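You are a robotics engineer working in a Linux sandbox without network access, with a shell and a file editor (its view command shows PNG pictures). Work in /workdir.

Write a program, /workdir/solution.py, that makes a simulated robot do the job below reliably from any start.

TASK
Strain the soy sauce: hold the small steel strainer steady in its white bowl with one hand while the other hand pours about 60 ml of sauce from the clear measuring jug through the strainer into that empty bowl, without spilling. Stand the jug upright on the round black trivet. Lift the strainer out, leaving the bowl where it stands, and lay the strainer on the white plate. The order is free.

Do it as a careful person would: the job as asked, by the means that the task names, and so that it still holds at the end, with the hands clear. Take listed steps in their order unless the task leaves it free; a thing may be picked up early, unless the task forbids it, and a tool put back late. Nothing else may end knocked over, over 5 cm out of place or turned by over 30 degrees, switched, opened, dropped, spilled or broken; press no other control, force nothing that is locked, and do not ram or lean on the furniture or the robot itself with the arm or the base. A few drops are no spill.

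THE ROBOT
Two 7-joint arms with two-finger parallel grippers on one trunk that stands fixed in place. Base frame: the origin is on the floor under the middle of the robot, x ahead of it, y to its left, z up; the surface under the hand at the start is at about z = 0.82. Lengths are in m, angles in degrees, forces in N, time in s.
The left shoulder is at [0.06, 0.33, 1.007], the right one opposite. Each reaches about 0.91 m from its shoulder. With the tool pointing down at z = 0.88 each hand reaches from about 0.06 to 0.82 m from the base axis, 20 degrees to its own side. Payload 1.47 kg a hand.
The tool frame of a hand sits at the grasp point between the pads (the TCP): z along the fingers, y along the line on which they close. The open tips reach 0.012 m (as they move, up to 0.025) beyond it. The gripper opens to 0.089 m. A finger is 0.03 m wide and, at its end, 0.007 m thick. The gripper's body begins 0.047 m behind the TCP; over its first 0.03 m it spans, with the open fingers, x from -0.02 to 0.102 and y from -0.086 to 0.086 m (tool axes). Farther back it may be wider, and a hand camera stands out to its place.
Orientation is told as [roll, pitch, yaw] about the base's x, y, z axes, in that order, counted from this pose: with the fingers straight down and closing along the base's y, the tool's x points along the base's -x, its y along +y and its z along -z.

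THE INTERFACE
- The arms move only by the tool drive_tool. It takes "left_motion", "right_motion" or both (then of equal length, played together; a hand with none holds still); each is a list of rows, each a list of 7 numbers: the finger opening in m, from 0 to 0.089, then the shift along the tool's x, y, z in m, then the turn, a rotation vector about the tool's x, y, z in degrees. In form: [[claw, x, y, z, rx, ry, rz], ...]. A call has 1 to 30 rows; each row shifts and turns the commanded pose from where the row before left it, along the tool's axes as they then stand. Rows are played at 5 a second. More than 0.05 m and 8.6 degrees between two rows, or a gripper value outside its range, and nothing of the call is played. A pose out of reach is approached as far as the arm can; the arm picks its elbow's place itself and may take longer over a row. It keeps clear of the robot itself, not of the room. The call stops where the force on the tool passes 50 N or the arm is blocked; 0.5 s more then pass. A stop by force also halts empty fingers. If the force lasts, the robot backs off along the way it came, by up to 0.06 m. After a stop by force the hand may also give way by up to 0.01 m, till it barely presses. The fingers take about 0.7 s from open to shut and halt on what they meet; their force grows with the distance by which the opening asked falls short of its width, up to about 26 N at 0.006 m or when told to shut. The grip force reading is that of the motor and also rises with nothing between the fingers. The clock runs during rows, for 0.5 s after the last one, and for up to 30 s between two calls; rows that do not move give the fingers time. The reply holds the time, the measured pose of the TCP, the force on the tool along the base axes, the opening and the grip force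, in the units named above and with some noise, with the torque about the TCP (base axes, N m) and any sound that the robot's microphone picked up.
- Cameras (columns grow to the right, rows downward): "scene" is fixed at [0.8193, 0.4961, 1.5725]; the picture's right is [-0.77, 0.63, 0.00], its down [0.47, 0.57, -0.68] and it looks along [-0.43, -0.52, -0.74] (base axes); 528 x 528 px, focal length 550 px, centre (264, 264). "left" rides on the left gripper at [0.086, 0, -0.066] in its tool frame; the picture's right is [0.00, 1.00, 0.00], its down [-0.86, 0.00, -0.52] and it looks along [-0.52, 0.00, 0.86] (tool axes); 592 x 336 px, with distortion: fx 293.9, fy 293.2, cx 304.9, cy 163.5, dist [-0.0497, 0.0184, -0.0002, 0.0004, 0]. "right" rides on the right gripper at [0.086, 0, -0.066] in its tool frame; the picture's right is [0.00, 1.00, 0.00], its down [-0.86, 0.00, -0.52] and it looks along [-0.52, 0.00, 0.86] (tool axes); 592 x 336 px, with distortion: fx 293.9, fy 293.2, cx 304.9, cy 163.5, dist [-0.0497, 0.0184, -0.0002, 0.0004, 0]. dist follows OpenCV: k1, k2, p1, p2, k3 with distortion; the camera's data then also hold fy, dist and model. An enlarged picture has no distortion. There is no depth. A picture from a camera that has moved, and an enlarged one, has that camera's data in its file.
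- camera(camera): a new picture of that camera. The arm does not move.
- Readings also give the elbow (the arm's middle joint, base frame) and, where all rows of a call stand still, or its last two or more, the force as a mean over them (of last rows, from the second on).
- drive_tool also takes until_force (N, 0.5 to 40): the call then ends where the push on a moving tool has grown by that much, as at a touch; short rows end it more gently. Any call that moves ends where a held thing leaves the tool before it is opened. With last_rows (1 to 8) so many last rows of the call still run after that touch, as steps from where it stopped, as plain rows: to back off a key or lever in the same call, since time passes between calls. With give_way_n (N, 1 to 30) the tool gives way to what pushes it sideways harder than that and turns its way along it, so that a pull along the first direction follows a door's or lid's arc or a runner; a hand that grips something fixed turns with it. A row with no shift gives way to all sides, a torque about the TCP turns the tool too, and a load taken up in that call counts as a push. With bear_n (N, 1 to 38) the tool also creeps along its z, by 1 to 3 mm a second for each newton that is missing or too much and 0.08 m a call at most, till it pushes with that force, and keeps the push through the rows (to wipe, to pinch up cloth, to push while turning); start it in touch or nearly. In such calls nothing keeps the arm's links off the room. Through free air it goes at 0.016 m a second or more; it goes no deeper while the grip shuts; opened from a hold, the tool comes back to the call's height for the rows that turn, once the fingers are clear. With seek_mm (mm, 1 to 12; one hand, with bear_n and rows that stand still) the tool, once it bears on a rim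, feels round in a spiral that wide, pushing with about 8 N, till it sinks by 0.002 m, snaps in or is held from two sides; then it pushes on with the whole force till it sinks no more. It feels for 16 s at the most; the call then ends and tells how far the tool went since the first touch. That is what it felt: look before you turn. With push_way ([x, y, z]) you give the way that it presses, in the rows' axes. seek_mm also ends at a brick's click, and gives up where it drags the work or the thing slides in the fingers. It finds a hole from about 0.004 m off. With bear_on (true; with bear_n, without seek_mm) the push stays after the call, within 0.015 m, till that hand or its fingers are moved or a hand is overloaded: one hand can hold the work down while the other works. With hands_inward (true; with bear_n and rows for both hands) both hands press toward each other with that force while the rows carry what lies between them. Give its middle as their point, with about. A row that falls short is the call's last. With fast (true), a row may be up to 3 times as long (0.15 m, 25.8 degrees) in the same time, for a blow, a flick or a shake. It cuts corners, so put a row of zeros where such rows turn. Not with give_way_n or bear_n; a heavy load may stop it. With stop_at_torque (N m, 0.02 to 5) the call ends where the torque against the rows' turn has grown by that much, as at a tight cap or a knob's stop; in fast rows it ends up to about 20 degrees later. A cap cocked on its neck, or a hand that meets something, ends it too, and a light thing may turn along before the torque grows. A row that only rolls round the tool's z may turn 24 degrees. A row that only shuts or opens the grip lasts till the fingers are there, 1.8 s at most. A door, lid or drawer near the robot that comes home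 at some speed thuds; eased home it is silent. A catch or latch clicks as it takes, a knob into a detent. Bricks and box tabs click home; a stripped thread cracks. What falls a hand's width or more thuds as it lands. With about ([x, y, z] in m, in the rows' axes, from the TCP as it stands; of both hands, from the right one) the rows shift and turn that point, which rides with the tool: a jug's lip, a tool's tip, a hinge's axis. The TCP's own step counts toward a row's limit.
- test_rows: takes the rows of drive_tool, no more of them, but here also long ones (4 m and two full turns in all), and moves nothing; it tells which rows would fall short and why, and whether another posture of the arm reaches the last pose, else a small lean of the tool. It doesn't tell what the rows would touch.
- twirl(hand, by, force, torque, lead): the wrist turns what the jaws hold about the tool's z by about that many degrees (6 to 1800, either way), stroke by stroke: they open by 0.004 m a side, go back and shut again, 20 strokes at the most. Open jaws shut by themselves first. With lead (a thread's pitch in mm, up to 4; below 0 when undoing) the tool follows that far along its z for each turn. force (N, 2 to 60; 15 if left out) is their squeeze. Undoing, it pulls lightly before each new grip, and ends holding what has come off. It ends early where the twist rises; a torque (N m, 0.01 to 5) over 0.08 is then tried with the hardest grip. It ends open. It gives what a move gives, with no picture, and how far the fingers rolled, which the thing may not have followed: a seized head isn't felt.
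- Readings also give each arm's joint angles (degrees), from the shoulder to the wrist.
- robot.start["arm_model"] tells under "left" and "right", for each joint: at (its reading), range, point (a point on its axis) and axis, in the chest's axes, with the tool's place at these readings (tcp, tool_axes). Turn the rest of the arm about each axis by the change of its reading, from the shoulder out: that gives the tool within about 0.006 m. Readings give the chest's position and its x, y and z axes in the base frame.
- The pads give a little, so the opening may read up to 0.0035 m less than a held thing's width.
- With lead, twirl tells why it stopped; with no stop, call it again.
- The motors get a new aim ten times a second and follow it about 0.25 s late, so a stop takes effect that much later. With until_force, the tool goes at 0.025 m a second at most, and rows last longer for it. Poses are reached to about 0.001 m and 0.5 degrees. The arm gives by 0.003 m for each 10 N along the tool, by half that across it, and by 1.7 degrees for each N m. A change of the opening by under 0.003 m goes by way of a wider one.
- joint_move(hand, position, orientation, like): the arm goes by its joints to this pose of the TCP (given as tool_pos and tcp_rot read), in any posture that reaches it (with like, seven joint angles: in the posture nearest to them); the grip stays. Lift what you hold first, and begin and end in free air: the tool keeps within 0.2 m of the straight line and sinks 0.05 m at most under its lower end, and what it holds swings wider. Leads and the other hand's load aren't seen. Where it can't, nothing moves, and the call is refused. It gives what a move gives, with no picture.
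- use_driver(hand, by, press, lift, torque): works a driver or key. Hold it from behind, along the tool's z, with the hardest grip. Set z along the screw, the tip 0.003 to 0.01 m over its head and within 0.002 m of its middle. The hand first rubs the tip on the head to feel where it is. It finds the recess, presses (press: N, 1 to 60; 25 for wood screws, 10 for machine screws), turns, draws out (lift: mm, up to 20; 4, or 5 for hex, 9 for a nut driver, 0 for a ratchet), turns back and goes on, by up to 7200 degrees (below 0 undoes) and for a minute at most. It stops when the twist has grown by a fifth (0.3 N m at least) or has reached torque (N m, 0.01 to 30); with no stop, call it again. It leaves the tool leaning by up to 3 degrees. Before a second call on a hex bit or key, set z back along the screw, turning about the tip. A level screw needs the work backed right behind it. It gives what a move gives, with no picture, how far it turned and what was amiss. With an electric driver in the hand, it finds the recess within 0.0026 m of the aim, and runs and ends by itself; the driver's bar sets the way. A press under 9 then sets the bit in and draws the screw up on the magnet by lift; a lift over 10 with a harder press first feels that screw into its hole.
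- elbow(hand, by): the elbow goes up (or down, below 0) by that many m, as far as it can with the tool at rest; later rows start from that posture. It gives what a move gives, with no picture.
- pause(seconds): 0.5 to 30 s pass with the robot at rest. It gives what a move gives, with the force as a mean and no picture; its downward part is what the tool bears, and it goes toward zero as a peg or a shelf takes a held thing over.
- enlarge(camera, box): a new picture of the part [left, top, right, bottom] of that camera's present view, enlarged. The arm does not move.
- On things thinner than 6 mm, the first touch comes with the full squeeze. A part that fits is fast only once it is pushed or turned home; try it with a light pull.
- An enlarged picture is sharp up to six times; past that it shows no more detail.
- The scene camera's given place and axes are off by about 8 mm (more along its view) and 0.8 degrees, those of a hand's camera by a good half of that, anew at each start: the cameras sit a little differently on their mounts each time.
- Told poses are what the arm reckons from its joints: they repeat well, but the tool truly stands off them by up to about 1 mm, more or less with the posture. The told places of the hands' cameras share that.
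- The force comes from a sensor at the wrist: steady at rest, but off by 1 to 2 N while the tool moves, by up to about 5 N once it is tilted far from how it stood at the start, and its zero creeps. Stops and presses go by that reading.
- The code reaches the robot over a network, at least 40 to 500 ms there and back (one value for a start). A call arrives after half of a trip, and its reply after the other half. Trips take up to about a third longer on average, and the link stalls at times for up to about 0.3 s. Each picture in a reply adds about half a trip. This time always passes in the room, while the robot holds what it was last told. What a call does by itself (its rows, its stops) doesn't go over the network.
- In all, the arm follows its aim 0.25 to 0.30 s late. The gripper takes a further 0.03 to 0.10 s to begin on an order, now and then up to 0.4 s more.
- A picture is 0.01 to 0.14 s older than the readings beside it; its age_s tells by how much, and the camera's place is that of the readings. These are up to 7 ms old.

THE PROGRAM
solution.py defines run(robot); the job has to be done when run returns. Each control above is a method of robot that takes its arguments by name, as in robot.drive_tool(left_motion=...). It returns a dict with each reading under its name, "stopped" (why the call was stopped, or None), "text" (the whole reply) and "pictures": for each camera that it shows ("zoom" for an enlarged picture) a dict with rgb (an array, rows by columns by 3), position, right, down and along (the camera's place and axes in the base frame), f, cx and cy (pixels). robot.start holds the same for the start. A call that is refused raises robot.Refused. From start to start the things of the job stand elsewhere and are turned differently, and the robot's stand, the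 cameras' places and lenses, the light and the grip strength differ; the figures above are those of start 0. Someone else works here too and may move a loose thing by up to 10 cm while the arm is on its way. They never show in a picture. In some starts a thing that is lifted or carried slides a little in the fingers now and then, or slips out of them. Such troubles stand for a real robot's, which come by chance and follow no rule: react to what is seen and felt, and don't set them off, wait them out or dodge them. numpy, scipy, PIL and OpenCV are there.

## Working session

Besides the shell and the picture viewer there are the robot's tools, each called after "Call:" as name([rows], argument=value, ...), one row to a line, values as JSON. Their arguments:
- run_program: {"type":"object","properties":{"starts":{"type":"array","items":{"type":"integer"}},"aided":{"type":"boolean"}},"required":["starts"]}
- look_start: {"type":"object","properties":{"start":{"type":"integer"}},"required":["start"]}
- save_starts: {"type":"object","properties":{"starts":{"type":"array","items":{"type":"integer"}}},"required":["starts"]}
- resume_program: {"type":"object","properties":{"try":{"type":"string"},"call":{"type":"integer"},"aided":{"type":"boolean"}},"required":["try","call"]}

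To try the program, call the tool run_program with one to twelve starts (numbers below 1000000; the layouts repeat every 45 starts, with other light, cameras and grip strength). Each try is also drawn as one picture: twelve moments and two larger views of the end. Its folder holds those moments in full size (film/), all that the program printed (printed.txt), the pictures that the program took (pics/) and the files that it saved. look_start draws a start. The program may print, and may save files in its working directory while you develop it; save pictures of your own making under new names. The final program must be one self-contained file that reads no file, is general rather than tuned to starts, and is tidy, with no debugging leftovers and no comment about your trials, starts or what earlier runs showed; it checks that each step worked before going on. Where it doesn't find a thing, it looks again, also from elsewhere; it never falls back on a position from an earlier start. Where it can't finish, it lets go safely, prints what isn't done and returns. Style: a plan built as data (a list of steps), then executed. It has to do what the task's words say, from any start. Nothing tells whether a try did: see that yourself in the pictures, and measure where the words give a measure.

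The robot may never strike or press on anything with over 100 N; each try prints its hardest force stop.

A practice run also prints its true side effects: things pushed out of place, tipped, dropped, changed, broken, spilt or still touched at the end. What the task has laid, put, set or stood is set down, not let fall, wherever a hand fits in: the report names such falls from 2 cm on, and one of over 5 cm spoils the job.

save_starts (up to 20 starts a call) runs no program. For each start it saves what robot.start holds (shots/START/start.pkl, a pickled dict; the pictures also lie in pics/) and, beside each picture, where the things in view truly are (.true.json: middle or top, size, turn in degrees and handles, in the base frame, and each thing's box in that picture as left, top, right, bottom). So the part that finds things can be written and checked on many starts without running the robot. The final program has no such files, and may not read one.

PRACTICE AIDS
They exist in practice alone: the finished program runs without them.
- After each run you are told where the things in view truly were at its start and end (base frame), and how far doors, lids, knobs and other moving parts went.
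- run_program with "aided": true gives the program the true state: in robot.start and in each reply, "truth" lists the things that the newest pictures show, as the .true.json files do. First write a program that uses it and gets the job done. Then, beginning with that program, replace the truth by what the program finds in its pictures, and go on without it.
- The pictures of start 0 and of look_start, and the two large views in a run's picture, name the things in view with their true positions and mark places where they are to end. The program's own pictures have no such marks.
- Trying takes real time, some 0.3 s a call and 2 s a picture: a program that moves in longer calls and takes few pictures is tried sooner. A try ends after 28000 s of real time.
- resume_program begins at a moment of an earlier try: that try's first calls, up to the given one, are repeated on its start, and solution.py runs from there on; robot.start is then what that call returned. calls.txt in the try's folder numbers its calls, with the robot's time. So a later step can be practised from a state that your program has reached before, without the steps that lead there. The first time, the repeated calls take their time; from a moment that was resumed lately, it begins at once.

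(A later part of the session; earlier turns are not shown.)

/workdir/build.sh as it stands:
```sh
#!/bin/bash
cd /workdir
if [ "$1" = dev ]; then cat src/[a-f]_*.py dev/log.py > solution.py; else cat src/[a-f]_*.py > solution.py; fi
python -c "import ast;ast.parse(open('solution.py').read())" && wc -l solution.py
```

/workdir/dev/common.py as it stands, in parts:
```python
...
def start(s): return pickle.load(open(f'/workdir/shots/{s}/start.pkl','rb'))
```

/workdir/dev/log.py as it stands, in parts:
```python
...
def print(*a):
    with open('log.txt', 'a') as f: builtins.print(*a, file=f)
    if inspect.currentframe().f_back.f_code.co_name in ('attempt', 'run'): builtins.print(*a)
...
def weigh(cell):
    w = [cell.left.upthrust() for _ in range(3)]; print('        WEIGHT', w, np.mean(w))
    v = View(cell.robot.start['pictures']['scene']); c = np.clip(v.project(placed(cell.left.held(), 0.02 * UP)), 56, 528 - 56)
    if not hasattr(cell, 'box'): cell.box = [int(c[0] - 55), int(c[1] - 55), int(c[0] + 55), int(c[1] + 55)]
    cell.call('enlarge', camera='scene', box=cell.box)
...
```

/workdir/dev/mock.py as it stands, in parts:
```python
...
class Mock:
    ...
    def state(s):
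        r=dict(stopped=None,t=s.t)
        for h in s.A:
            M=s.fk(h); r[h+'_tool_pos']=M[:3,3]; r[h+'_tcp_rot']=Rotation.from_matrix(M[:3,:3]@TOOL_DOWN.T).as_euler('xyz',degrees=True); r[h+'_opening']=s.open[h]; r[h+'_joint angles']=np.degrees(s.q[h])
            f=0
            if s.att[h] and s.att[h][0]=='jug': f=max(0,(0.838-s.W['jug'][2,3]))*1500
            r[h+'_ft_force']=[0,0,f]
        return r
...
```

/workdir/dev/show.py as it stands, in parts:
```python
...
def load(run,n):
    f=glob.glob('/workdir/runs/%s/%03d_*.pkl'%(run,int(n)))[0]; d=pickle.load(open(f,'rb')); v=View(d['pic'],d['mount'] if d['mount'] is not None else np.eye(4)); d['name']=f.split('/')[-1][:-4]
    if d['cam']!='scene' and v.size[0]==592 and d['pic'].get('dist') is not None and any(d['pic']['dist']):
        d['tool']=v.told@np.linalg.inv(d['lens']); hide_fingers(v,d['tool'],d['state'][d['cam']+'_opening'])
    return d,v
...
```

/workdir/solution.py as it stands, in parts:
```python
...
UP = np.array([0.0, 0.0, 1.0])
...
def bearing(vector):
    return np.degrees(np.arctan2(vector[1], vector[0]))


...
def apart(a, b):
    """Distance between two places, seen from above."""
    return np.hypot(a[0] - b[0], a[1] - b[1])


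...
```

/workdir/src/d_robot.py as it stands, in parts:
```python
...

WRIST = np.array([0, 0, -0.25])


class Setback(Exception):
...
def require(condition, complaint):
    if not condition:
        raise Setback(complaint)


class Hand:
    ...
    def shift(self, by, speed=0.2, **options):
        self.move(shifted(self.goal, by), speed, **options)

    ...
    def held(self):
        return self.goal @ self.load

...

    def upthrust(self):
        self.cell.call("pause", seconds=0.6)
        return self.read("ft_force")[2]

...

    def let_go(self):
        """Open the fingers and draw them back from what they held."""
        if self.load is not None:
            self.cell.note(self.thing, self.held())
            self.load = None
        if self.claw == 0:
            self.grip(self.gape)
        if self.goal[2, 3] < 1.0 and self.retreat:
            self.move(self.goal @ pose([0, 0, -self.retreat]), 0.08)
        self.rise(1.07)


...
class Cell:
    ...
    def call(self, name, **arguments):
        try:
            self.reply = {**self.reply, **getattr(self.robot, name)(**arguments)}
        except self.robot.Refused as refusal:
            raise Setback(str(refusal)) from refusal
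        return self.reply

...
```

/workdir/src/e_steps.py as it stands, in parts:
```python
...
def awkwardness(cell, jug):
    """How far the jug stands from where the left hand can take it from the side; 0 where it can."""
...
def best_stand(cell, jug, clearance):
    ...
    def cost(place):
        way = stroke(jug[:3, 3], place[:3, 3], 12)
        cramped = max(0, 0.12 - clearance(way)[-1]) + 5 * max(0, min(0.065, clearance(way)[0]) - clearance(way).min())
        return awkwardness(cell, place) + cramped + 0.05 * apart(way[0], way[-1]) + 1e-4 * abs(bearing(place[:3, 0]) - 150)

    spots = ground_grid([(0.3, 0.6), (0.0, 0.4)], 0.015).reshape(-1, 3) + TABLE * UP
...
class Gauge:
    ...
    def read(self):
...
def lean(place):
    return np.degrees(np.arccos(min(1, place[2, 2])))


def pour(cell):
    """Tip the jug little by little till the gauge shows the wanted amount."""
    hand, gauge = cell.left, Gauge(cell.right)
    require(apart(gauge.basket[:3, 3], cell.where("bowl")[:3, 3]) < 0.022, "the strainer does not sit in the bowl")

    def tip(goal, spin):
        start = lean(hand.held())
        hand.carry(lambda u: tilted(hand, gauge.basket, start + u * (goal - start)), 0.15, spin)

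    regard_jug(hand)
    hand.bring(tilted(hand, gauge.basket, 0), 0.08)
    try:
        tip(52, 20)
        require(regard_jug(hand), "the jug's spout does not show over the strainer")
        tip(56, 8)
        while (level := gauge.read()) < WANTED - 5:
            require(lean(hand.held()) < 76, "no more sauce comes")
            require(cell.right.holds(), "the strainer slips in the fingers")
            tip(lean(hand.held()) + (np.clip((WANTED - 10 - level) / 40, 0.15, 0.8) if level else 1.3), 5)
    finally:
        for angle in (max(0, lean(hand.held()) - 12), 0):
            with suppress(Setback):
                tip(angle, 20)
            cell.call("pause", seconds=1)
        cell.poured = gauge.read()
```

```bash
cd /workdir; for d in runs/01[4678]_* runs/022_*; do awk -v n=$(basename $d) '/GAUGE/{if($4>50){if($2>0&&!on)on=$4; last=$4; k++; g=$2} else fin=$2} END{if(k)printf "%s on %.1f end %.1f n %d g %d fin %d\n", n,on,last,k,g,fin}' $d/log.txt 2>/dev/null; done | paste - - 
```

```text
014_start1 on 72.9 end 74.5 n 19 g 56 fin 64	014_start12 on 71.6 end 73.2 n 17 g 58 fin 63
014_start14 on 71.6 end 73.0 n 17 g 56 fin 59	014_start15 on 71.6 end 73.2 n 18 g 59 fin 62
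014_start16 on 72.9 end 74.2 n 18 g 56 fin 62	014_start3 on 71.7 end 74.0 n 19 g 55 fin 62
014_start4 on 71.6 end 73.2 n 17 g 58 fin 61	014_start6 on 72.9 end 74.5 n 19 g 59 fin 65
014_start8 on 70.3 end 74.0 n 19 g 57 fin 62	016_start11 on 72.9 end 73.9 n 17 g 55 fin 59
016_start17 on 71.4 end 73.0 n 18 g 56 fin 64	016_start18 on 71.6 end 73.5 n 18 g 57 fin 61
016_start19 on 70.3 end 72.7 n 18 g 59 fin 60	016_start20 on 71.6 end 73.5 n 18 g 60 fin 62
016_start21 on 72.9 end 73.8 n 17 g 56 fin 63	016_start23 on 71.6 end 73.5 n 17 g 55 fin 61
016_start27 on 71.6 end 73.6 n 18 g 56 fin 60	016_start28 on 70.3 end 72.8 n 17 g 56 fin 59
016_start8 on 70.3 end 72.7 n 19 g 58 fin 62	017_start29 on 71.6 end 74.1 n 19 g 55 fin 61
017_start31 on 71.6 end 74.4 n 21 g 62 fin 63	017_start32 on 71.6 end 74.3 n 20 g 57 fin 62
017_start33 on 71.6 end 72.8 n 17 g 55 fin 59	017_start34 on 72.9 end 74.4 n 19 g 58 fin 63
018_start33 on 71.6 end 73.0 n 17 g 55 fin 58	018_start34 on 72.9 end 74.8 n 20 g 57 fin 64
018_start37 on 74.2 end 75.4 n 19 g 58 fin 64	022_start34 on 71.6 end 73.9 n 19 g 56 fin 61
022_start38 on 71.6 end 73.2 n 18 g 56 fin 61	022_start39 on 72.9 end 75.0 n 20 g 55 fin 60
022_start41 on 72.9 end 74.8 n 20 g 55 fin 61	022_start42 on 71.6 end 73.7 n 19 g 57 fin 63
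```

```bash
cd /workdir; python - <<'E'
def sub(p,old,new):
    s=open(p).read(); assert s.count(old)==1,(p,old,s.count(old)); open(p,'w').write(s.replace(old,new))
sub('src/e_steps.py','require(lean(hand.held()) < 76, "no more sauce comes")','require(lean(hand.held()) < (79 if level else 76), "no more sauce comes")')
d='src/d_robot.py'
s=open(d).read()
old=s[s.index('    def upthrust'):s.index('    def let_go')]
new='''    def burden(self):
        """Upward force on the tool at rest, and the moment that tips it."""
        self.cell.call("pause", seconds=0.6)
        return np.array([self.read("ft_force")[2], *self.read("moment")[:2]])

    def lower(self, depth, push):
        """Go down by at most `depth`, till what lies below pushes back with `push`; False if nothing does."""
        free, floor = self.burden(), self.goal[2, 3] - depth
        for _ in range(5):
            with suppress(Setback):
                self.shift((floor - self.goal[2, 3]) * UP, 0.012, until_force=push + 2)
            force, *moment = self.burden() - free
            if max(force, np.hypot(*moment) / LONGEST_LEVER) > push:
                return True
            if self.goal[2, 3] < floor + 0.002:
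                break
        return False

'''
s=s.replace(old,new).replace("WRIST = np.array([0, 0, -0.25])\n","WRIST = np.array([0, 0, -0.25])\nLONGEST_LEVER = 0.15\n")
open(d,'w').write(s)
sub('src/e_steps.py','''        return awkwardness(cell, place) + cramped + 0.05 * apart(way[0], way[-1]) + 1e-4 * abs(bearing(place[:3, 0]) - 150)
''','''        effort = 0.05 * apart(way[0], way[-1]) + 1e-4 * abs(bearing(place[:3, 0]) - 150)
        return awkwardness(cell, place) + cramped + effort
''')
sub('dev/log.py','cell.left.upthrust()','cell.left.burden()[0]')
sub('dev/mock.py',"r[h+'_ft_force']=[0,0,f]","r[h+'_ft_force']=[0,0,f]; r[h+'_moment']=[0,0,0]")
E
./build.sh; awk 'length>120{print FILENAME": "FNR}' solution.py; python -m pyflakes solution.py 2>&1 | head; python - <<'E'
import ast,re,collections
s=open('/workdir/solution.py').read(); t=ast.parse(s)
names=[]
for n in ast.walk(t):
    if isinstance(n,(ast.FunctionDef,ast.ClassDef)): names.append(n.name)
    elif isinstance(n,ast.Name) and isinstance(n.ctx,ast.Store): names.append(n.id)
    elif isinstance(n,ast.Attribute) and isinstance(n.ctx,ast.Store): names.append(n.attr)
    elif isinstance(n,ast.alias): names.append(n.asname or n.name)
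    elif isinstance(n,ast.arg): names.append(n.arg)
print([n for n in set(names) if len(re.findall(r'\b'+n+r'\b',s))<2])
for f in ast.walk(t):
    if isinstance(f,ast.FunctionDef):
        used={n.id for n in ast.walk(f) if isinstance(n,ast.Name) and isinstance(n.ctx,ast.Load)}
        st={n.id for n in ast.walk(f) if isinstance(n,ast.Name) and isinstance(n.ctx,ast.Store)}|{a.arg for a in f.args.args}
        if st-used-{'_','self'}: print(f.name,st-used)
E
cd dev; timeout 550 python mock.py 0,45 2>&1 | grep -v "^[0-9]* t [0-9]* lsink=-0.0[2-5]@take_jug:[0-9]*$" | cut -c1-150
```

```text
1127 solution.py
python3.13: No module named pyflakes
['run']
strainer_outlines {'eye'}
0 t 174 lpole=0.11@take_jug:831 rpole=0.13@lay_strainer:972
1 t 172 lsink=-0.03@take_jug:829 lpole=0.12@take_jug:829
2 t 196 lsink=-0.02@take_jug:829 lpole=0.10@take_jug:829
4 t 171 lsink=-0.03@take_jug:829 lelbz=1.14@sight_jug:763 rpole=0.12@lay_strainer:972
5 t 199 lsink=-0.03@take_jug:829 lpole=0.11@take_jug:829
7 t 172 lsink=-0.03@take_jug:829 arms=0.12@lay_strainer:972 lelbz=1.14@sight_jug:763 rpole=0.11@lay_strainer:972 rbase=0.13@lay_strainer:971
8 t 176 lsink=-0.02@take_jug:829 lpole=0.09@take_jug:829
9 t 173 lpole=0.09@take_jug:829
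10 t 180 lsink=-0.03@take_jug:829 lpole=0.12@take_jug:829 rpole=0.12@lay_strainer:972
11 t 175 arms=0.16@lay_strainer:972 lpole=0.10@take_jug:829
12 t 173 lsink=-0.02@take_jug:829 lpole=0.12@take_jug:829
13 t 177 lpole=0.10@take_jug:829
14 t 173 lsink=-0.03@take_jug:829 lpole=0.11@take_jug:829
15 t 178 lsink=-0.02@take_jug:829 lpole=0.09@take_jug:829
19 t 175 lsink=-0.02@take_jug:829 lpole=0.09@take_jug:829
20 t 172 lsink=-0.03@take_jug:829 lpole=0.12@take_jug:829
25 t 171 lsink=-0.02@take_jug:829 lpole=0.09@take_jug:829
26 t 197 lsink=-0.04@take_jug:829 lpole=0.10@take_jug:833
28 t 179 lsink=-0.04@take_jug:829 lpole=0.10@take_jug:831
30 t 175 lsink=-0.02@take_jug:829 arms=0.15@lay_strainer:972 lpole=0.10@take_jug:829
32 t 174 lelbz=1.12@sight_jug:763 lpole=0.12@take_jug:831 rpole=0.12@lay_strainer:972
33 t 175 lsink=-0.02@take_jug:829 lpole=0.10@take_jug:829
34 t 173 lsink=-0.02@take_jug:829 lpole=0.10@take_jug:831
36 t 169 lsink=-0.03@take_jug:829 lpole=0.11@take_jug:831
37 t 173 lsink=-0.03@take_jug:829 lelbz=1.14@sight_jug:763 rpole=0.13@strainer_lies:979
40 t 149 lsink=-0.05@take_jug:829 rpole=0.12@lay_strainer:972
43 t 176 lsink=-0.03@take_jug:829 arms=0.14@lay_strainer:972 rpole=0.12@lay_strainer:972 rbase=0.16@lay_strainer:971
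```

```bash
cd /workdir; ./build.sh; rm -rf src_bak_022; cp -r src src_bak_022; md5sum solution.py
```

```text
1127 solution.py
ce38d59437ce91f2d1393a49f0b76f4f  solution.py
```

Call:
run_program(starts=[100,101,102,103,104,105,106,107,108,109,110,111])

```text
start 100: the program ran to its end; ended at 202 s after 123 calls; force stops 0; side effects: none; picture: runs/023_start100/film.png
truly, at the start (base frame, m): steel strainer middle [0.687, -0.01, 0.851], turned -173.0 degrees; measuring jug middle [0.389, 0.174, 0.892], turned 19.0 degrees; small bowl middle [0.736, -0.01, 0.845], turned 91.0 degrees; trivet top [0.796, 0.174, 0.838], turned 87.0 degrees; side plate middle [0.393, -0.116, 0.83], turned -94.0 degrees
truly, at the end (base frame, m): steel strainer middle [0.381, -0.105, 0.849], turned 135.0 degrees; measuring jug middle [0.803, 0.191, 0.91], turned 113.0 degrees; small bowl middle [0.736, -0.01, 0.845], turned 91.0 degrees; side plate middle [0.393, -0.116, 0.83], turned -94.0 degrees; aluminium pot middle [0.44, 0.536, 0.876], turned -90.0 degrees
truly, parts that move: left table drawer slides from 0 (shut) to 320 (open) mm: 0 at the start, 0 to 0 on the way, 0 at the end; dial turns from 0 (shut) to 355 (open) degrees: 0 at the start, 0 to 0 on the way, 0 at the end; kitchen scale tare button slides from 0 (shut) to 2 (open) mm: -0 at the start, -0 to -0 on the way, -0 at the end
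About 64 ml are in the bowl.

start 101: the program ran to its end; ended at 192 s after 128 calls; force stops 0; side effects: none; picture: runs/023_start101/film.png
truly, at the start (base frame, m): steel strainer middle [0.637, -0.08, 0.851], turned -173.0 degrees; measuring jug middle [0.322, 0.028, 0.892], turned -114.0 degrees; small bowl middle [0.686, -0.08, 0.845], turned 91.0 degrees; trivet top [0.66, 0.125, 0.838], turned -90.0 degrees; side plate middle [0.335, -0.361, 0.83], turned -33.0 degrees; trivet middle [0.66, 0.125, 0.829], turned -90.0 degrees
truly, at the end (base frame, m): steel strainer middle [0.338, -0.342, 0.849], turned 79.0 degrees; measuring jug middle [0.66, 0.136, 0.91], turned 103.0 degrees; small bowl middle [0.686, -0.08, 0.845], turned 91.0 degrees; trivet top [0.66, 0.125, 0.838], turned -90.0 degrees; side plate middle [0.335, -0.361, 0.83], turned -33.0 degrees; aluminium pot middle [0.39, 0.465, 0.876], turned -90.0 degrees; teaspoon middle [0.61, -0.43, 0.827], turned 10.0 degrees; chopping board middle [0.678, -0.15, 0.822], turned 91.0 degrees
truly, parts that move: kitchen scale tare button slides from 0 (shut) to 2 (open) mm: -0 at the start, -0 to -0 on the way, -0 at the end; dial turns from 0 (shut) to 355 (open) degrees: 0 at the start, 0 to 0 on the way, 0 at the end
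About 65 ml are in the bowl.

start 102: the program ran to its end; ended at 180 s after 115 calls; force stops 0; side effects: none; picture: runs/023_start102/film.png
truly, at the start (base frame, m): steel strainer middle [0.637, 0.023, 0.851], turned -173.0 degrees; measuring jug middle [0.399, 0.06, 0.892], turned -137.0 degrees; small bowl middle [0.686, 0.023, 0.845], turned 91.0 degrees; trivet top [0.66, 0.228, 0.838], turned -90.0 degrees; side plate middle [0.359, -0.347, 0.83], turned 96.0 degrees; trivet middle [0.66, 0.228, 0.829], turned -90.0 degrees
truly, at the end (base frame, m): steel strainer middle [0.362, -0.332, 0.849], turned 91.0 degrees; measuring jug middle [0.656, 0.239, 0.91], turned 112.0 degrees; small bowl middle [0.686, 0.023, 0.845], turned 91.0 degrees; trivet top [0.66, 0.228, 0.838], turned -90.0 degrees; side plate middle [0.359, -0.347, 0.83], turned 96.0 degrees; teaspoon middle [0.61, -0.327, 0.827], turned 10.0 degrees; aluminium pot middle [0.39, 0.568, 0.876], turned -90.0 degrees; chopping board middle [0.678, -0.047, 0.822], turned 91.0 degrees
truly, parts that move: kitchen scale tare button slides from 0 (shut) to 2 (open) mm: -0 at the start, -0 to -0 on the way, -0 at the end; dial turns from 0 (shut) to 355 (open) degrees: 0 at the start, 0 to 0 on the way, 0 at the end
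About 59 ml are in the bowl.

start 103: the program ran to its end; ended at 233 s after 124 calls; force stops 0; side effects: none; picture: runs/023_start103/film.png
truly, at the start (base frame, m): steel strainer middle [0.591, 0.005, 0.851], turned -173.0 degrees; measuring jug middle [0.334, -0.027, 0.892], turned -85.0 degrees; small bowl middle [0.64, 0.005, 0.845], turned 91.0 degrees; trivet top [0.614, 0.21, 0.838], turned -90.0 degrees; side plate middle [0.331, -0.402, 0.83], turned -47.0 degrees; trivet middle [0.614, 0.21, 0.829], turned -90.0 degrees; teaspoon middle [0.564, -0.345, 0.827], turned 10.0 degrees; wooden spoon middle [0.614, 0.345, 0.828], turned -4.0 degrees; chopping board middle [0.632, -0.065, 0.822], turned 91.0 degrees
truly, at the end (base frame, m): steel strainer middle [0.339, -0.387, 0.849], turned 77.0 degrees; measuring jug middle [0.606, 0.218, 0.91], turned 108.0 degrees; small bowl middle [0.64, 0.005, 0.845], turned 91.0 degrees; trivet top [0.614, 0.21, 0.838], turned -90.0 degrees; side plate middle [0.331, -0.402, 0.83], turned -47.0 degrees; teaspoon middle [0.564, -0.345, 0.827], turned 10.0 degrees; aluminium pot middle [0.344, 0.55, 0.876], turned -90.0 degrees; chopping board middle [0.632, -0.065, 0.822], turned 91.0 degrees; wooden spoon middle [0.614, 0.345, 0.828], turned -4.0 degrees
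truly, parts that move: kitchen scale tare button slides from 0 (shut) to 2 (open) mm: -0 at the start, -0 to -0 on the way, -0 at the end; dial turns from 0 (shut) to 355 (open) degrees: 0 at the start, 0 to 0 on the way, 0 at the end
About 64 ml are in the bowl.

start 104: the program ran to its end; ended at 237 s after 142 calls; force stops 0; side effects: none; picture: runs/023_start104/film.png
truly, at the start (base frame, m): steel strainer middle [0.687, 0.003, 0.851], turned -173.0 degrees; measuring jug middle [0.4, 0.144, 0.892], turned 5.0 degrees; small bowl middle [0.736, 0.003, 0.845], turned 91.0 degrees; trivet top [0.679, 0.187, 0.838], turned -4.0 degrees; side plate middle [0.384, -0.225, 0.83], turned -29.0 degrees; trivet middle [0.679, 0.187, 0.829], turned -4.0 degrees; aluminium pot middle [0.44, 0.548, 0.876], turned -90.0 degrees; wooden spoon middle [0.71, 0.343, 0.828], turned -4.0 degrees
truly, at the end (base frame, m): steel strainer middle [0.376, -0.212, 0.849], turned 115.0 degrees; measuring jug middle [0.677, 0.197, 0.91], turned 109.0 degrees; small bowl middle [0.735, 0.003, 0.845], turned 92.0 degrees; trivet top [0.679, 0.187, 0.838], turned -4.0 degrees; side plate middle [0.384, -0.225, 0.83], turned -29.0 degrees; aluminium pot middle [0.44, 0.548, 0.876], turned -90.0 degrees
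truly, parts that move: left table drawer slides from 0 (shut) to 320 (open) mm: 0 at the start, 0 to 0 on the way, 0 at the end; kitchen scale tare button slides from 0 (shut) to 2 (open) mm: -0 at the start, -0 to -0 on the way, -0 at the end; dial turns from 0 (shut) to 355 (open) degrees: 0 at the start, 0 to 0 on the way, 0 at the end
lay the strainer on the plate: stopped in row 12 (right hand): the held thing left the tool; the commanded pose is now the measured one
lay the strainer on the plate: the strainer slips in the fingers
About 61 ml are in the bowl.

start 105: the program ran to its end; ended at 180 s after 117 calls; force stops 0; side effects: none; picture: runs/023_start105/film.png
truly, at the start (base frame, m): steel strainer middle [0.594, 0.055, 0.851], turned -173.0 degrees; measuring jug middle [0.327, 0.013, 0.892], turned 121.0 degrees; small bowl middle [0.643, 0.055, 0.845], turned 91.0 degrees; trivet top [0.671, 0.238, 0.838], turned 0.0 degrees; side plate middle [0.316, -0.255, 0.83], turned 122.0 degrees; teaspoon middle [0.567, -0.295, 0.827], turned 10.0 degrees
truly, at the end (base frame, m): steel strainer middle [0.314, -0.238, 0.849], turned 101.0 degrees; measuring jug middle [0.664, 0.247, 0.91], turned 113.0 degrees; small bowl middle [0.643, 0.055, 0.845], turned 92.0 degrees; trivet top [0.671, 0.238, 0.838], turned 0.0 degrees; side plate middle [0.316, -0.255, 0.83], turned 122.0 degrees; aluminium pot middle [0.347, 0.6, 0.876], turned -90.0 degrees; teaspoon middle [0.567, -0.295, 0.827], turned 10.0 degrees; chopping board middle [0.635, -0.015, 0.822], turned 91.0 degrees
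truly, parts that move: kitchen scale tare button slides from 0 (shut) to 2 (open) mm: -0 at the start, -0 to -0 on the way, -0 at the end; dial turns from 0 (shut) to 355 (open) degrees: 0 at the start, 0 to 0 on the way, 0 at the end
About 61 ml are in the bowl.

start 106: the program ran to its end; ended at 190 s after 115 calls; force stops 0; side effects: none; picture: runs/023_start106/film.png
truly, at the start (base frame, m): steel strainer middle [0.648, 0.055, 0.851], turned -173.0 degrees; measuring jug middle [0.39, 0.311, 0.892], turned 116.0 degrees; small bowl middle [0.697, 0.055, 0.845], turned 91.0 degrees; trivet top [0.671, 0.26, 0.838], turned -90.0 degrees; side plate middle [0.386, -0.197, 0.83], turned -112.0 degrees; trivet middle [0.671, 0.26, 0.829], turned -90.0 degrees
truly, at the end (base frame, m): steel strainer middle [0.377, -0.182, 0.849], turned 124.0 degrees; measuring jug middle [0.665, 0.273, 0.91], turned 115.0 degrees; small bowl middle [0.697, 0.055, 0.845], turned 92.0 degrees; trivet top [0.671, 0.26, 0.838], turned -90.0 degrees; side plate middle [0.386, -0.197, 0.83], turned -112.0 degrees; aluminium pot middle [0.401, 0.6, 0.876], turned -90.0 degrees; teaspoon middle [0.621, -0.295, 0.827], turned 10.0 degrees; chopping board middle [0.689, -0.015, 0.822], turned 91.0 degrees
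truly, parts that move: kitchen scale tare button slides from 0 (shut) to 2 (open) mm: -0 at the start, -0 to -0 on the way, -0 at the end; dial turns from 0 (shut) to 355 (open) degrees: 0 at the start, 0 to 0 on the way, 0 at the end
About 60 ml are in the bowl.

start 107: the program ran to its end; ended at 205 s after 127 calls; force stops 0; side effects: none; picture: runs/023_start107/film.png
truly, at the start (base frame, m): steel strainer middle [0.737, 0.041, 0.851], turned -173.0 degrees; measuring jug middle [0.411, 0.147, 0.892], turned -49.0 degrees; small bowl middle [0.786, 0.041, 0.845], turned 91.0 degrees; trivet top [0.76, 0.246, 0.838], turned -90.0 degrees; side plate middle [0.475, -0.359, 0.83], turned -88.0 degrees
truly, at the end (base frame, m): steel strainer middle [0.472, -0.343, 0.849], turned 104.0 degrees; measuring jug middle [0.754, 0.258, 0.91], turned 114.0 degrees; small bowl middle [0.786, 0.041, 0.845], turned 91.0 degrees; trivet top [0.76, 0.246, 0.838], turned -90.0 degrees; side plate middle [0.475, -0.359, 0.83], turned -88.0 degrees; teaspoon middle [0.71, -0.309, 0.827], turned 10.0 degrees; aluminium pot middle [0.49, 0.586, 0.876], turned -90.0 degrees
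truly, parts that move: left table drawer slides from 0 (shut) to 320 (open) mm: 0 at the start, 0 to 0 on the way, 0 at the end; kitchen scale tare button slides from 0 (shut) to 2 (open) mm: -0 at the start, -0 to -0 on the way, -0 at the end; dial turns from 0 (shut) to 355 (open) degrees: 0 at the start, 0 to 0 on the way, 0 at the end
About 62 ml are in the bowl.

start 108: the program ran to its end; ended at 162 s after 115 calls; force stops 0; side effects: none; picture: runs/023_start108/film.png
truly, at the start (base frame, m): steel strainer middle [0.706, 0.055, 0.851], turned -173.0 degrees; measuring jug middle [0.444, 0.068, 0.892], turned -84.0 degrees; small bowl middle [0.755, 0.055, 0.845], turned 91.0 degrees; trivet top [0.693, 0.249, 0.838], turned 87.0 degrees; side plate middle [0.47, -0.271, 0.83], turned -75.0 degrees
truly, at the end (base frame, m): steel strainer middle [0.463, -0.255, 0.849], turned 120.0 degrees; measuring jug middle [0.685, 0.258, 0.91], turned 115.0 degrees; small bowl middle [0.755, 0.055, 0.845], turned 92.0 degrees; trivet top [0.693, 0.249, 0.838], turned 87.0 degrees; side plate middle [0.47, -0.271, 0.83], turned -75.0 degrees; teaspoon middle [0.679, -0.295, 0.827], turned 10.0 degrees; aluminium pot middle [0.459, 0.6, 0.876], turned -90.0 degrees; chopping board middle [0.747, -0.015, 0.822], turned 91.0 degrees
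truly, parts that move: left table drawer slides from 0 (shut) to 320 (open) mm: 0 at the start, 0 to 0 on the way, 0 at the end; kitchen scale tare button slides from 0 (shut) to 2 (open) mm: -0 at the start, -0 to -0 on the way, -0 at the end; dial turns from 0 (shut) to 355 (open) degrees: 0 at the start, 0 to 0 on the way, 0 at the end
About 61 ml are in the bowl.

start 109: the program ran to its end; ended at 195 s after 127 calls; force stops 0; side effects: none; picture: runs/023_start109/film.png
truly, at the start (base frame, m): steel strainer middle [0.637, -0.005, 0.851], turned -173.0 degrees; measuring jug middle [0.325, 0.071, 0.892], turned 6.0 degrees; small bowl middle [0.686, -0.005, 0.845], turned 91.0 degrees; trivet top [0.638, 0.177, 0.838], turned 87.0 degrees; side plate middle [0.329, -0.261, 0.83], turned -94.0 degrees; trivet middle [0.638, 0.177, 0.829], turned 87.0 degrees
truly, at the end (base frame, m): steel strainer middle [0.325, -0.246, 0.849], turned 104.0 degrees; measuring jug middle [0.633, 0.186, 0.91], turned 107.0 degrees; small bowl middle [0.686, -0.005, 0.845], turned 92.0 degrees; trivet top [0.638, 0.177, 0.838], turned 87.0 degrees; side plate middle [0.329, -0.261, 0.83], turned -94.0 degrees; aluminium pot middle [0.39, 0.54, 0.876], turned -90.0 degrees; chopping board middle [0.678, -0.075, 0.822], turned 91.0 degrees; teaspoon middle [0.61, -0.355, 0.827], turned 10.0 degrees
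truly, parts that move: dial turns from 0 (shut) to 355 (open) degrees: 0 at the start, 0 to 0 on the way, 0 at the end; kitchen scale tare button slides from 0 (shut) to 2 (open) mm: -0 at the start, -0 to -0 on the way, -0 at the end
lay the strainer on the plate: stopped in row 12 (right hand): the held thing left the tool; the commanded pose is now the measured one
About 61 ml are in the bowl.

start 110: the program ran to its end; ended at 201 s after 115 calls; force stops 0; side effects: none; picture: runs/023_start110/film.png
truly, at the start (base frame, m): steel strainer middle [0.649, 0.055, 0.851], turned -173.0 degrees; measuring jug middle [0.402, 0.066, 0.892], turned 112.0 degrees; small bowl middle [0.698, 0.055, 0.845], turned 91.0 degrees; trivet top [0.672, 0.26, 0.838], turned -90.0 degrees; side plate middle [0.363, -0.204, 0.83], turned 105.0 degrees
truly, at the end (base frame, m): steel strainer middle [0.356, -0.192, 0.849], turned 121.0 degrees; measuring jug middle [0.662, 0.268, 0.91], turned 114.0 degrees; small bowl middle [0.698, 0.055, 0.845], turned 92.0 degrees; trivet top [0.672, 0.26, 0.838], turned -90.0 degrees; side plate middle [0.363, -0.204, 0.83], turned 105.0 degrees; aluminium pot middle [0.402, 0.6, 0.876], turned -90.0 degrees; teaspoon middle [0.622, -0.295, 0.827], turned 10.0 degrees
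truly, parts that move: left table drawer slides from 0 (shut) to 320 (open) mm: 0 at the start, 0 to 0 on the way, 0 at the end; kitchen scale tare button slides from 0 (shut) to 2 (open) mm: -0 at the start, -0 to -0 on the way, -0 at the end; dial turns from 0 (shut) to 355 (open) degrees: 0 at the start, 0 to 0 on the way, 0 at the end
About 59 ml are in the bowl.

start 111: the program ran to its end; ended at 20 s after 18 calls; force stops 0; side effects: none; picture: runs/023_start111/film.png
truly, at the start (base frame, m): steel strainer middle [0.687, 0.063, 0.851], turned -173.0 degrees; measuring jug middle [0.446, 0.214, 0.892], turned -6.0 degrees; small bowl middle [0.736, 0.063, 0.845], turned 91.0 degrees; trivet top [0.71, 0.268, 0.838], turned -90.0 degrees; side plate middle [0.436, -0.282, 0.83], turned -52.0 degrees
truly, at the end (base frame, m): steel strainer middle [0.687, 0.063, 0.851], turned -173.0 degrees; measuring jug middle [0.446, 0.214, 0.892], turned -6.0 degrees; small bowl middle [0.736, 0.063, 0.845], turned 91.0 degrees; trivet top [0.71, 0.268, 0.838], turned -90.0 degrees; side plate middle [0.436, -0.282, 0.83], turned -52.0 degrees
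pour about 60 ml through the strainer: it found no way there; nothing moved
pour about 60 ml through the strainer: it found no way there; nothing moved
pour about 60 ml through the strainer: it found no way there; nothing moved
pour about 60 ml through the strainer: it found no way there; nothing moved
About 0 ml are in the bowl.
Not done: pour about 60 ml through the strainer.
Not done: stand the jug on the trivet.
Not done: lay the strainer on the plate.
```

```bash
cd /workdir; cat runs/023_start111/calls.txt | cut -c1-200; ls runs/023_start111/pics; ./build.sh dev
```

```text
1 3.4 s joint_move
2 6.7 s joint_move
3 6.8 s camera
4 10.8 s joint_move
5 10.8 s camera
6 12.8 s joint_move
7 12.9 s camera
8 14.6 s pause
9 14.7 s camera
10 16.4 s pause
11 16.5 s camera
12 18.2 s pause
13 18.3 s camera
14 20.1 s pause
000_left.json
000_left.png
000_right.json
000_right.png
000_scene.json
000_scene.png
004_right.json
004_right.png
006_left.json
006_left.png
009_left.json
009_left.png
012_left.json
012_left.png
015_left.json
015_left.png
019_left.json
019_left.png
1214 solution.py
```

Call:
run_program(starts=[111], aided=true)

```text
start 111: the program ran to its end; ended at 170 s after 115 calls; force stops 0; side effects: none; picture: runs/024_start111/film.png
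truly, at the start (base frame, m): steel strainer middle [0.687, 0.063, 0.851], turned -173.0 degrees; measuring jug middle [0.446, 0.214, 0.892], turned -6.0 degrees; small bowl middle [0.736, 0.063, 0.845], turned 91.0 degrees; trivet top [0.71, 0.268, 0.838], turned -90.0 degrees; side plate middle [0.436, -0.282, 0.83], turned -52.0 degrees
truly, at the end (base frame, m): steel strainer middle [0.43, -0.267, 0.849], turned 110.0 degrees; measuring jug middle [0.709, 0.28, 0.91], turned 117.0 degrees; small bowl middle [0.736, 0.063, 0.845], turned 91.0 degrees; trivet top [0.71, 0.268, 0.838], turned -90.0 degrees; side plate middle [0.436, -0.282, 0.83], turned -52.0 degrees; teaspoon middle [0.66, -0.287, 0.827], turned 10.0 degrees; aluminium pot middle [0.44, 0.608, 0.876], turned -90.0 degrees; chopping board middle [0.728, -0.007, 0.822], turned 91.0 degrees
truly, parts that move: dial turns from 0 (shut) to 355 (open) degrees: 0 at the start, 0 to 0 on the way, 0 at the end; kitchen scale tare button slides from 0 (shut) to 2 (open) mm: -0 at the start, -0 to -0 on the way, -0 at the end
About 61 ml are in the bowl.
```

```bash
cd /workdir; head -24 runs/024_start111/log.txt | cut -c1-200; python - <<'E'
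import json
for f in ('009','012','015'):
    print(json.load(open(f'runs/023_start111/pics/{f}_left.json')))
E
grep -h "sight_jug.swing.travel" runs/0{14,16,17,18,22,24}*/log.txt | grep " l t" | sed -E 's/.*travel//' | cut -c1-75 | sort -t'[' -k3.5n | awk '{print}' | head -50; python - <<'E'
import pickle
S=pickle.load(open('/workdir/shots/0/start.pkl','rb'))
print([j['range'] for j in S['arm_model']['left']['joints']] if 'joints' in S['arm_model']['left'] else S['arm_model']['left'])
E
```

```text
  1   l t=3.4 joint[0] search.look_out.swing.park.travel [0.3777 0.3802 1.1936] [-15 -55   0 136  10  64 -17] elb 1.22 F [-0.3, 0.9, -0.4] M [-0.12, -0.08, -0.08] 0.0887  
  2   r t=6.7 joint[0] search.look_out.swing.travel [ 0.3768 -0.3801  1.1933] [-15 -55   0 136  10  64 -16] elb 1.22 F [0.1, 0.1, -0.5] M [-0.01, -0.05, -0.01] 0.0887  
003_r_search.look_out
        match plate 1.00 [ 0.436  -0.2808  0.82  ] yaw 0.0 lean 0.0 err mm [0.  1.2 0. ] yaw 0.0
        match plate 1.00 [ 0.436  -0.2808  0.82  ] yaw 0.0 lean 0.0 err mm [0.  1.2 0. ] yaw 0.0
        match jug 0.52 [ 0.2585 -0.279   0.82  ] yaw -86.3 lean 0.0 err mm [-174.1 -494.4    0. ] yaw -80.3
        match jug 0.52 [ 0.2585 -0.279   0.82  ] yaw -86.3 lean 0.0 err mm [-174.1 -494.4    0. ] yaw -80.3
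  4   l t=10.6 joint[0] search.look_out.swing.travel [0.5347 0.1203 1.1392] [ 37 -20  -6 128 -45  36  59] elb 1.30 F [-0.2, 1.1, -0.8] M [-0.11, -0.11, -0.13] 0.0887  
005_l_search.look_out
        match bowl 0.88 [0.7406 0.0646 0.824 ] yaw 0.0 lean 0.0 err mm [4.6 1.6 0. ] yaw 0.0
        match bowl 0.88 [0.7406 0.0646 0.824 ] yaw 0.0 lean 0.0 err mm [4.6 1.6 0. ] yaw 0.0
        match trivet 0.97 [0.7155 0.2698 0.82  ] yaw 0.0 lean 0.0 err mm [5.5 1.8 0. ] yaw 0.0
        match trivet 0.97 [0.7155 0.2698 0.82  ] yaw 0.0 lean 0.0 err mm [5.5 1.8 0. ] yaw 0.0
  6   l t=12.9 joint[0] search.look_out.swing.travel [0.3752 0.1406 1.2138] [ 52 -40  -4 123 -30  73  52] elb 1.27 F [-0.3, 0.7, -0.5] M [-0.09, -0.08, -0.07] 0.0887  
007_l_search.look_out
        match jug 0.86 [0.4361 0.2179 0.82  ] yaw -6.2 lean 0.0 err mm [3.5 2.5 0. ] yaw -0.2
        match jug 0.86 [0.4361 0.2179 0.82  ] yaw -6.2 lean 0.0 err mm [3.5 2.5 0. ] yaw -0.2
008_l_take_jug.look_out
  9   l t=15.3 joint[0] take_jug.sight_jug.swing.travel [0.3775 0.2187 1.082 ] [ 30 -53  -2 151 -20  54  37] elb 1.23 F [-0.1, 0.9, -0.5] M [-0.11, -0.04, -0.07] 0.0887  
010_l_take_jug.sight_jug
        match jug 0.91 [0.4335 0.2174 0.82  ] yaw -5.3 lean 0.0 err mm [0.9 2.  0. ] yaw 0.7
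        match jug 0.91 [0.4335 0.2174 0.82  ] yaw -5.3 lean 0.0 err mm [0.9 2.  0. ] yaw 0.7
        best stand [0.4335 0.2174 0.82  ] 150.0 awk 1.0486504492512663 0.0 clear [0.1555 0.1555 0.1555 0.1555 0.1555 0.1555 0.1555 0.1555 0.1555 0.1555 0.1555 0.1555]
 11   l t=18.6 joint[0] take_jug.slide_jug.swing.travel [0.5201 0.2096 1.042 ] [ 16  -1  -1 105   0  75   9] elb 1.30 F [0.0, 0.2, -0.4] M [-0.03, 0.0, 0.0] 0.0887  
{'position': [0.4061, 0.1413, 1.3183], 'right': [0.0001, -1.0, -0.0003], 'down': [-0.9957, -0.0001, -0.0918], 'along': [0.0918, 0.0003, -0.9957], 'f': 293.9, 'cx': 304.9, 'cy': 163.5, 'fy': 293.2, 'dist': [-0.0497, 0.0184, -0.0002, 0.0004, 0], 'model': 'radial', 'age_s': 0.045}
{'position': [0.4066, 0.1401, 1.3181], 'right': [0.0009, -1.0, -0.0016], 'down': [-0.9959, -0.0007, -0.0901], 'along': [0.0901, 0.0017, -0.9959], 'f': 293.9, 'cx': 304.9, 'cy': 163.5, 'fy': 293.2, 'dist': [-0.0497, 0.0184, -0.0002, 0.0004, 0], 'model': 'radial', 'age_s': 0.029}
{'position': [0.4066, 0.1401, 1.3181], 'right': [0.0009, -1.0, -0.0016], 'down': [-0.9959, -0.0007, -0.0901], 'along': [0.0901, 0.0017, -0.9959], 'f': 293.9, 'cx': 304.9, 'cy': 163.5, 'fy': 293.2, 'dist': [-0.0497, 0.0184, -0.0002, 0.0004, 0], 'model': 'radial', 'age_s': 0.047}
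 [0.2855 0.3116 1.082 ] [ 12 -84  -1 160  -7  71  11] elb 1.09 F [-0.1, 0.3
 [0.2774 0.2455 1.0825] [ 44 -78  -1 157 -23  76  44] elb 1.12 F [-0.1, 0.3
 [0.3256 0.3078 1.082 ] [  9 -73   0 158  -6  62  10] elb 1.14 F [-0.3, -0.
 [0.3274 0.3074 1.0819] [  9 -73   0 158  -6  62  10] elb 1.14 F [-0.7, 1.4
 [0.3357 0.3021 1.0824] [ 11 -70  -1 158  -7  60  12] elb 1.15 F [-0.7, 0.4
 [0.3509 0.3106 1.0822] [  6 -67   0 157  -4  57   7] elb 1.17 F [0.1, 0.3,
 [0.3549 0.3484 1.0824] [ -6 -66   0 157   4  56  -8] elb 1.17 F [-0.1, 0.2
 [0.3481 0.2528 1.0829] [ 23 -64   0 155 -15  58  28] elb 1.18 F [1.1, 1.6,
 [0.3576 0.2869 1.0826] [ 14 -64  -1 156 -10  56  16] elb 1.18 F [0.2, 0.2,
 [0.3486 0.2523 1.0827] [ 24 -63   0 155 -15  58  28] elb 1.19 F [1.1, 1.7,
 [0.2927 0.1763 1.0819] [ 55 -62   0 152 -29  71  60] elb 1.19 F [0.1, 0.0,
 [0.2928 0.1764 1.0819] [ 54 -62   0 152 -29  71  59] elb 1.19 F [-0.1, 0.0
 [0.293  0.1763 1.082 ] [ 55 -62   0 152 -28  71  59] elb 1.19 F [-0.1, -0.
 [0.3603 0.2518 1.0822] [ 23 -61   0 154 -16  56  28] elb 1.20 F [1.1, 1.6,
 [0.3224 0.1762 1.0818] [ 48 -58  -1 152 -28  64  54] elb 1.21 F [-0.2, 0.4
 [0.3748 0.2134 1.0827] [ 30 -53  -1 151 -20  54  37] elb 1.22 F [-0.3, -0.
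 [0.3775 0.2187 1.082 ] [ 30 -53  -2 151 -20  54  37] elb 1.23 F [-0.1, 0.9
 [0.3292 0.1436 1.0818] [ 51 -50  -1 148 -29  63  60] elb 1.24 F [0.0, -0.2
 [0.3443 0.1561 1.0819] [ 47 -50  -1 148 -28  60  55] elb 1.24 F [0.2, 0.2,
 [0.4172 0.2748 1.0822] [ 17 -49  -4 150 -14  47  20] elb 1.24 F [-0.6, 0.0
 [0.2616 0.0901 1.0817] [ 71 -46   1 144 -32  74  78] elb 1.25 F [-0.5, 0.2
 [0.2624 0.0899 1.0826] [ 71 -46   1 144 -32  73  78] elb 1.25 F [0.0, 0.0,
 [0.2631 0.0874 1.0823] [ 71 -46   0 143 -33  73  78] elb 1.25 F [0.0, 0.7,
 [0.255  0.082  1.0816] [ 71 -45   2 143 -32  74  79] elb 1.25 F [0.1, -0.1
 [0.2528 0.0697 1.0821] [ 73 -42   1 141 -32  74  82] elb 1.26 F [-0.2, 0.1
 [0.3476 0.0966 1.0818] [ 53 -39   0 141 -31  60  65] elb 1.27 F [0.5, -0.7
 [0.2961 0.0625 1.0815] [ 65 -38   1 140 -33  67  76] elb 1.27 F [0.0, -0.9
 [0.2964 0.0626 1.0813] [ 65 -38   1 140 -33  67  76] elb 1.27 F [0.0, -0.8
 [0.2684 0.0437 1.082 ] [ 71 -36   1 138 -33  71  82] elb 1.27 F [0.1, -0.1
 [0.2687 0.0448 1.0818] [ 72 -36   1 138 -33  70  82] elb 1.27 F [-0.4, 0.0
 [0.389  0.1129 1.082 ] [ 45 -36  -1 140 -29  55  57] elb 1.27 F [0.2, 0.2,
 [0.2976 0.0471 1.0817] [ 66 -35   1 138 -33  67  77] elb 1.28 F [0.2, 0.2,
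 [0.298  0.0469 1.0816] [ 66 -35   1 137 -33  67  77] elb 1.28 F [-0.3, -0.
 [0.2984 0.0469 1.0824] [ 66 -35   1 137 -33  67  77] elb 1.28 F [-0.1, -0.
 [0.2984 0.0474 1.082 ] [ 66 -35   1 137 -33  67  77] elb 1.28 F [-0.2, 0.1
 [0.2985 0.0477 1.082 ] [ 66 -35   1 137 -33  67  77] elb 1.28 F [-0.3, 0.0
 [0.2986 0.0475 1.0816] [ 66 -35   1 137 -33  67  77] elb 1.28 F [0.0, 0.3,
 [0.2987 0.0473 1.0833] [ 66 -35   0 137 -33  67  77] elb 1.28 F [-0.4, -0.
 [0.355  0.0656 1.083 ] [ 55 -33   0 137 -32  60  68] elb 1.28 F [0.0, 0.0,
 [0.49   0.3168 1.0819] [  8 -33  -5 141  -7  39   7] elb 1.28 F [-0.6, -0.
 [0.3818 0.0815 1.082 ] [ 50 -32   0 137 -30  56  62] elb 1.28 F [-0.3, 0.2
 [0.3505 0.0521 1.0822] [ 57 -31   0 135 -32  60  70] elb 1.29 F [0.4, -0.5
 [0.3802 0.0778 1.0823] [ 50 -31   0 136 -30  56  63] elb 1.28 F [0.0, 0.0,
 [0.3489 0.0477 1.0819] [ 58 -30   0 135 -32  60  71] elb 1.29 F [-0.6, -0.
 [0.3532 0.0469 1.0822] [ 57 -30   0 135 -32  60  70] elb 1.29 F [0.0, 0.5,
 [0.4274 0.1079 1.0814] [ 48 -30  -7 136 -32  52  57] elb 1.29 F [0.2, -0.2
 [ 0.276  -0.0007  1.082 ] [ 74 -27   0 131 -34  69  84] elb 1.29 F [-0.9, 
 [0.4745 0.1072 1.0825] [ 48 -22 -11 130 -32  48  53] elb 1.30 F [-0.1, 0.3
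 [0.4448 0.0684 1.0812] [ 49 -21  -5 129 -32  51  59] elb 1.30 F [0.0, 0.3,
 [ 0.2858 -0.0698  1.0823] [ 80 -13  -5 119 -36  69  87] elb 1.30 F [0.4, 0
{'at': [62.37, -28.47, -22.79, 104.68, -10.87, 101.69, -140.14], 'range': [[-175.0, 175.0], [-116.0, 118.0], [-175.0, 175.0], [-3.0, 181.0], [-175.0, 175.0], [-95.0, 178.0], [-175.0, 175.0]], 'point': [[0.06, 0.33, 0.0], [0.06, 0.33, 0.0], [-0.0048, 0.4538, 0.2576], [0.033, 0.4255, 0.2806], [0.2879, 0.2316, 0.4245], [0.2879, 0.2316, 0.4245], [0.3463, 0.1829, 0.3275]], 'axis': [[0.0, 0.0, -1.0], [0.8859, 0.4638, 0.0], [0.2211, -0.4224, -0.879], [0.6588, 0.7293, -0.1847], [-0.7517, 0.6277, -0.2024], [0.641, 0.7675, 0.0001], [0.0002, -0.0002, 1.0]], 'slides': [False, False, False, False, False, False, False], 'tcp': [0.3462, 0.1829, 0.1777], 'tool_axes': [[-1.0, 0.0002, 0.0002], [0.0002, 1.0, 0.0002], [-0.0002, 0.0002, -1.0]]}
```

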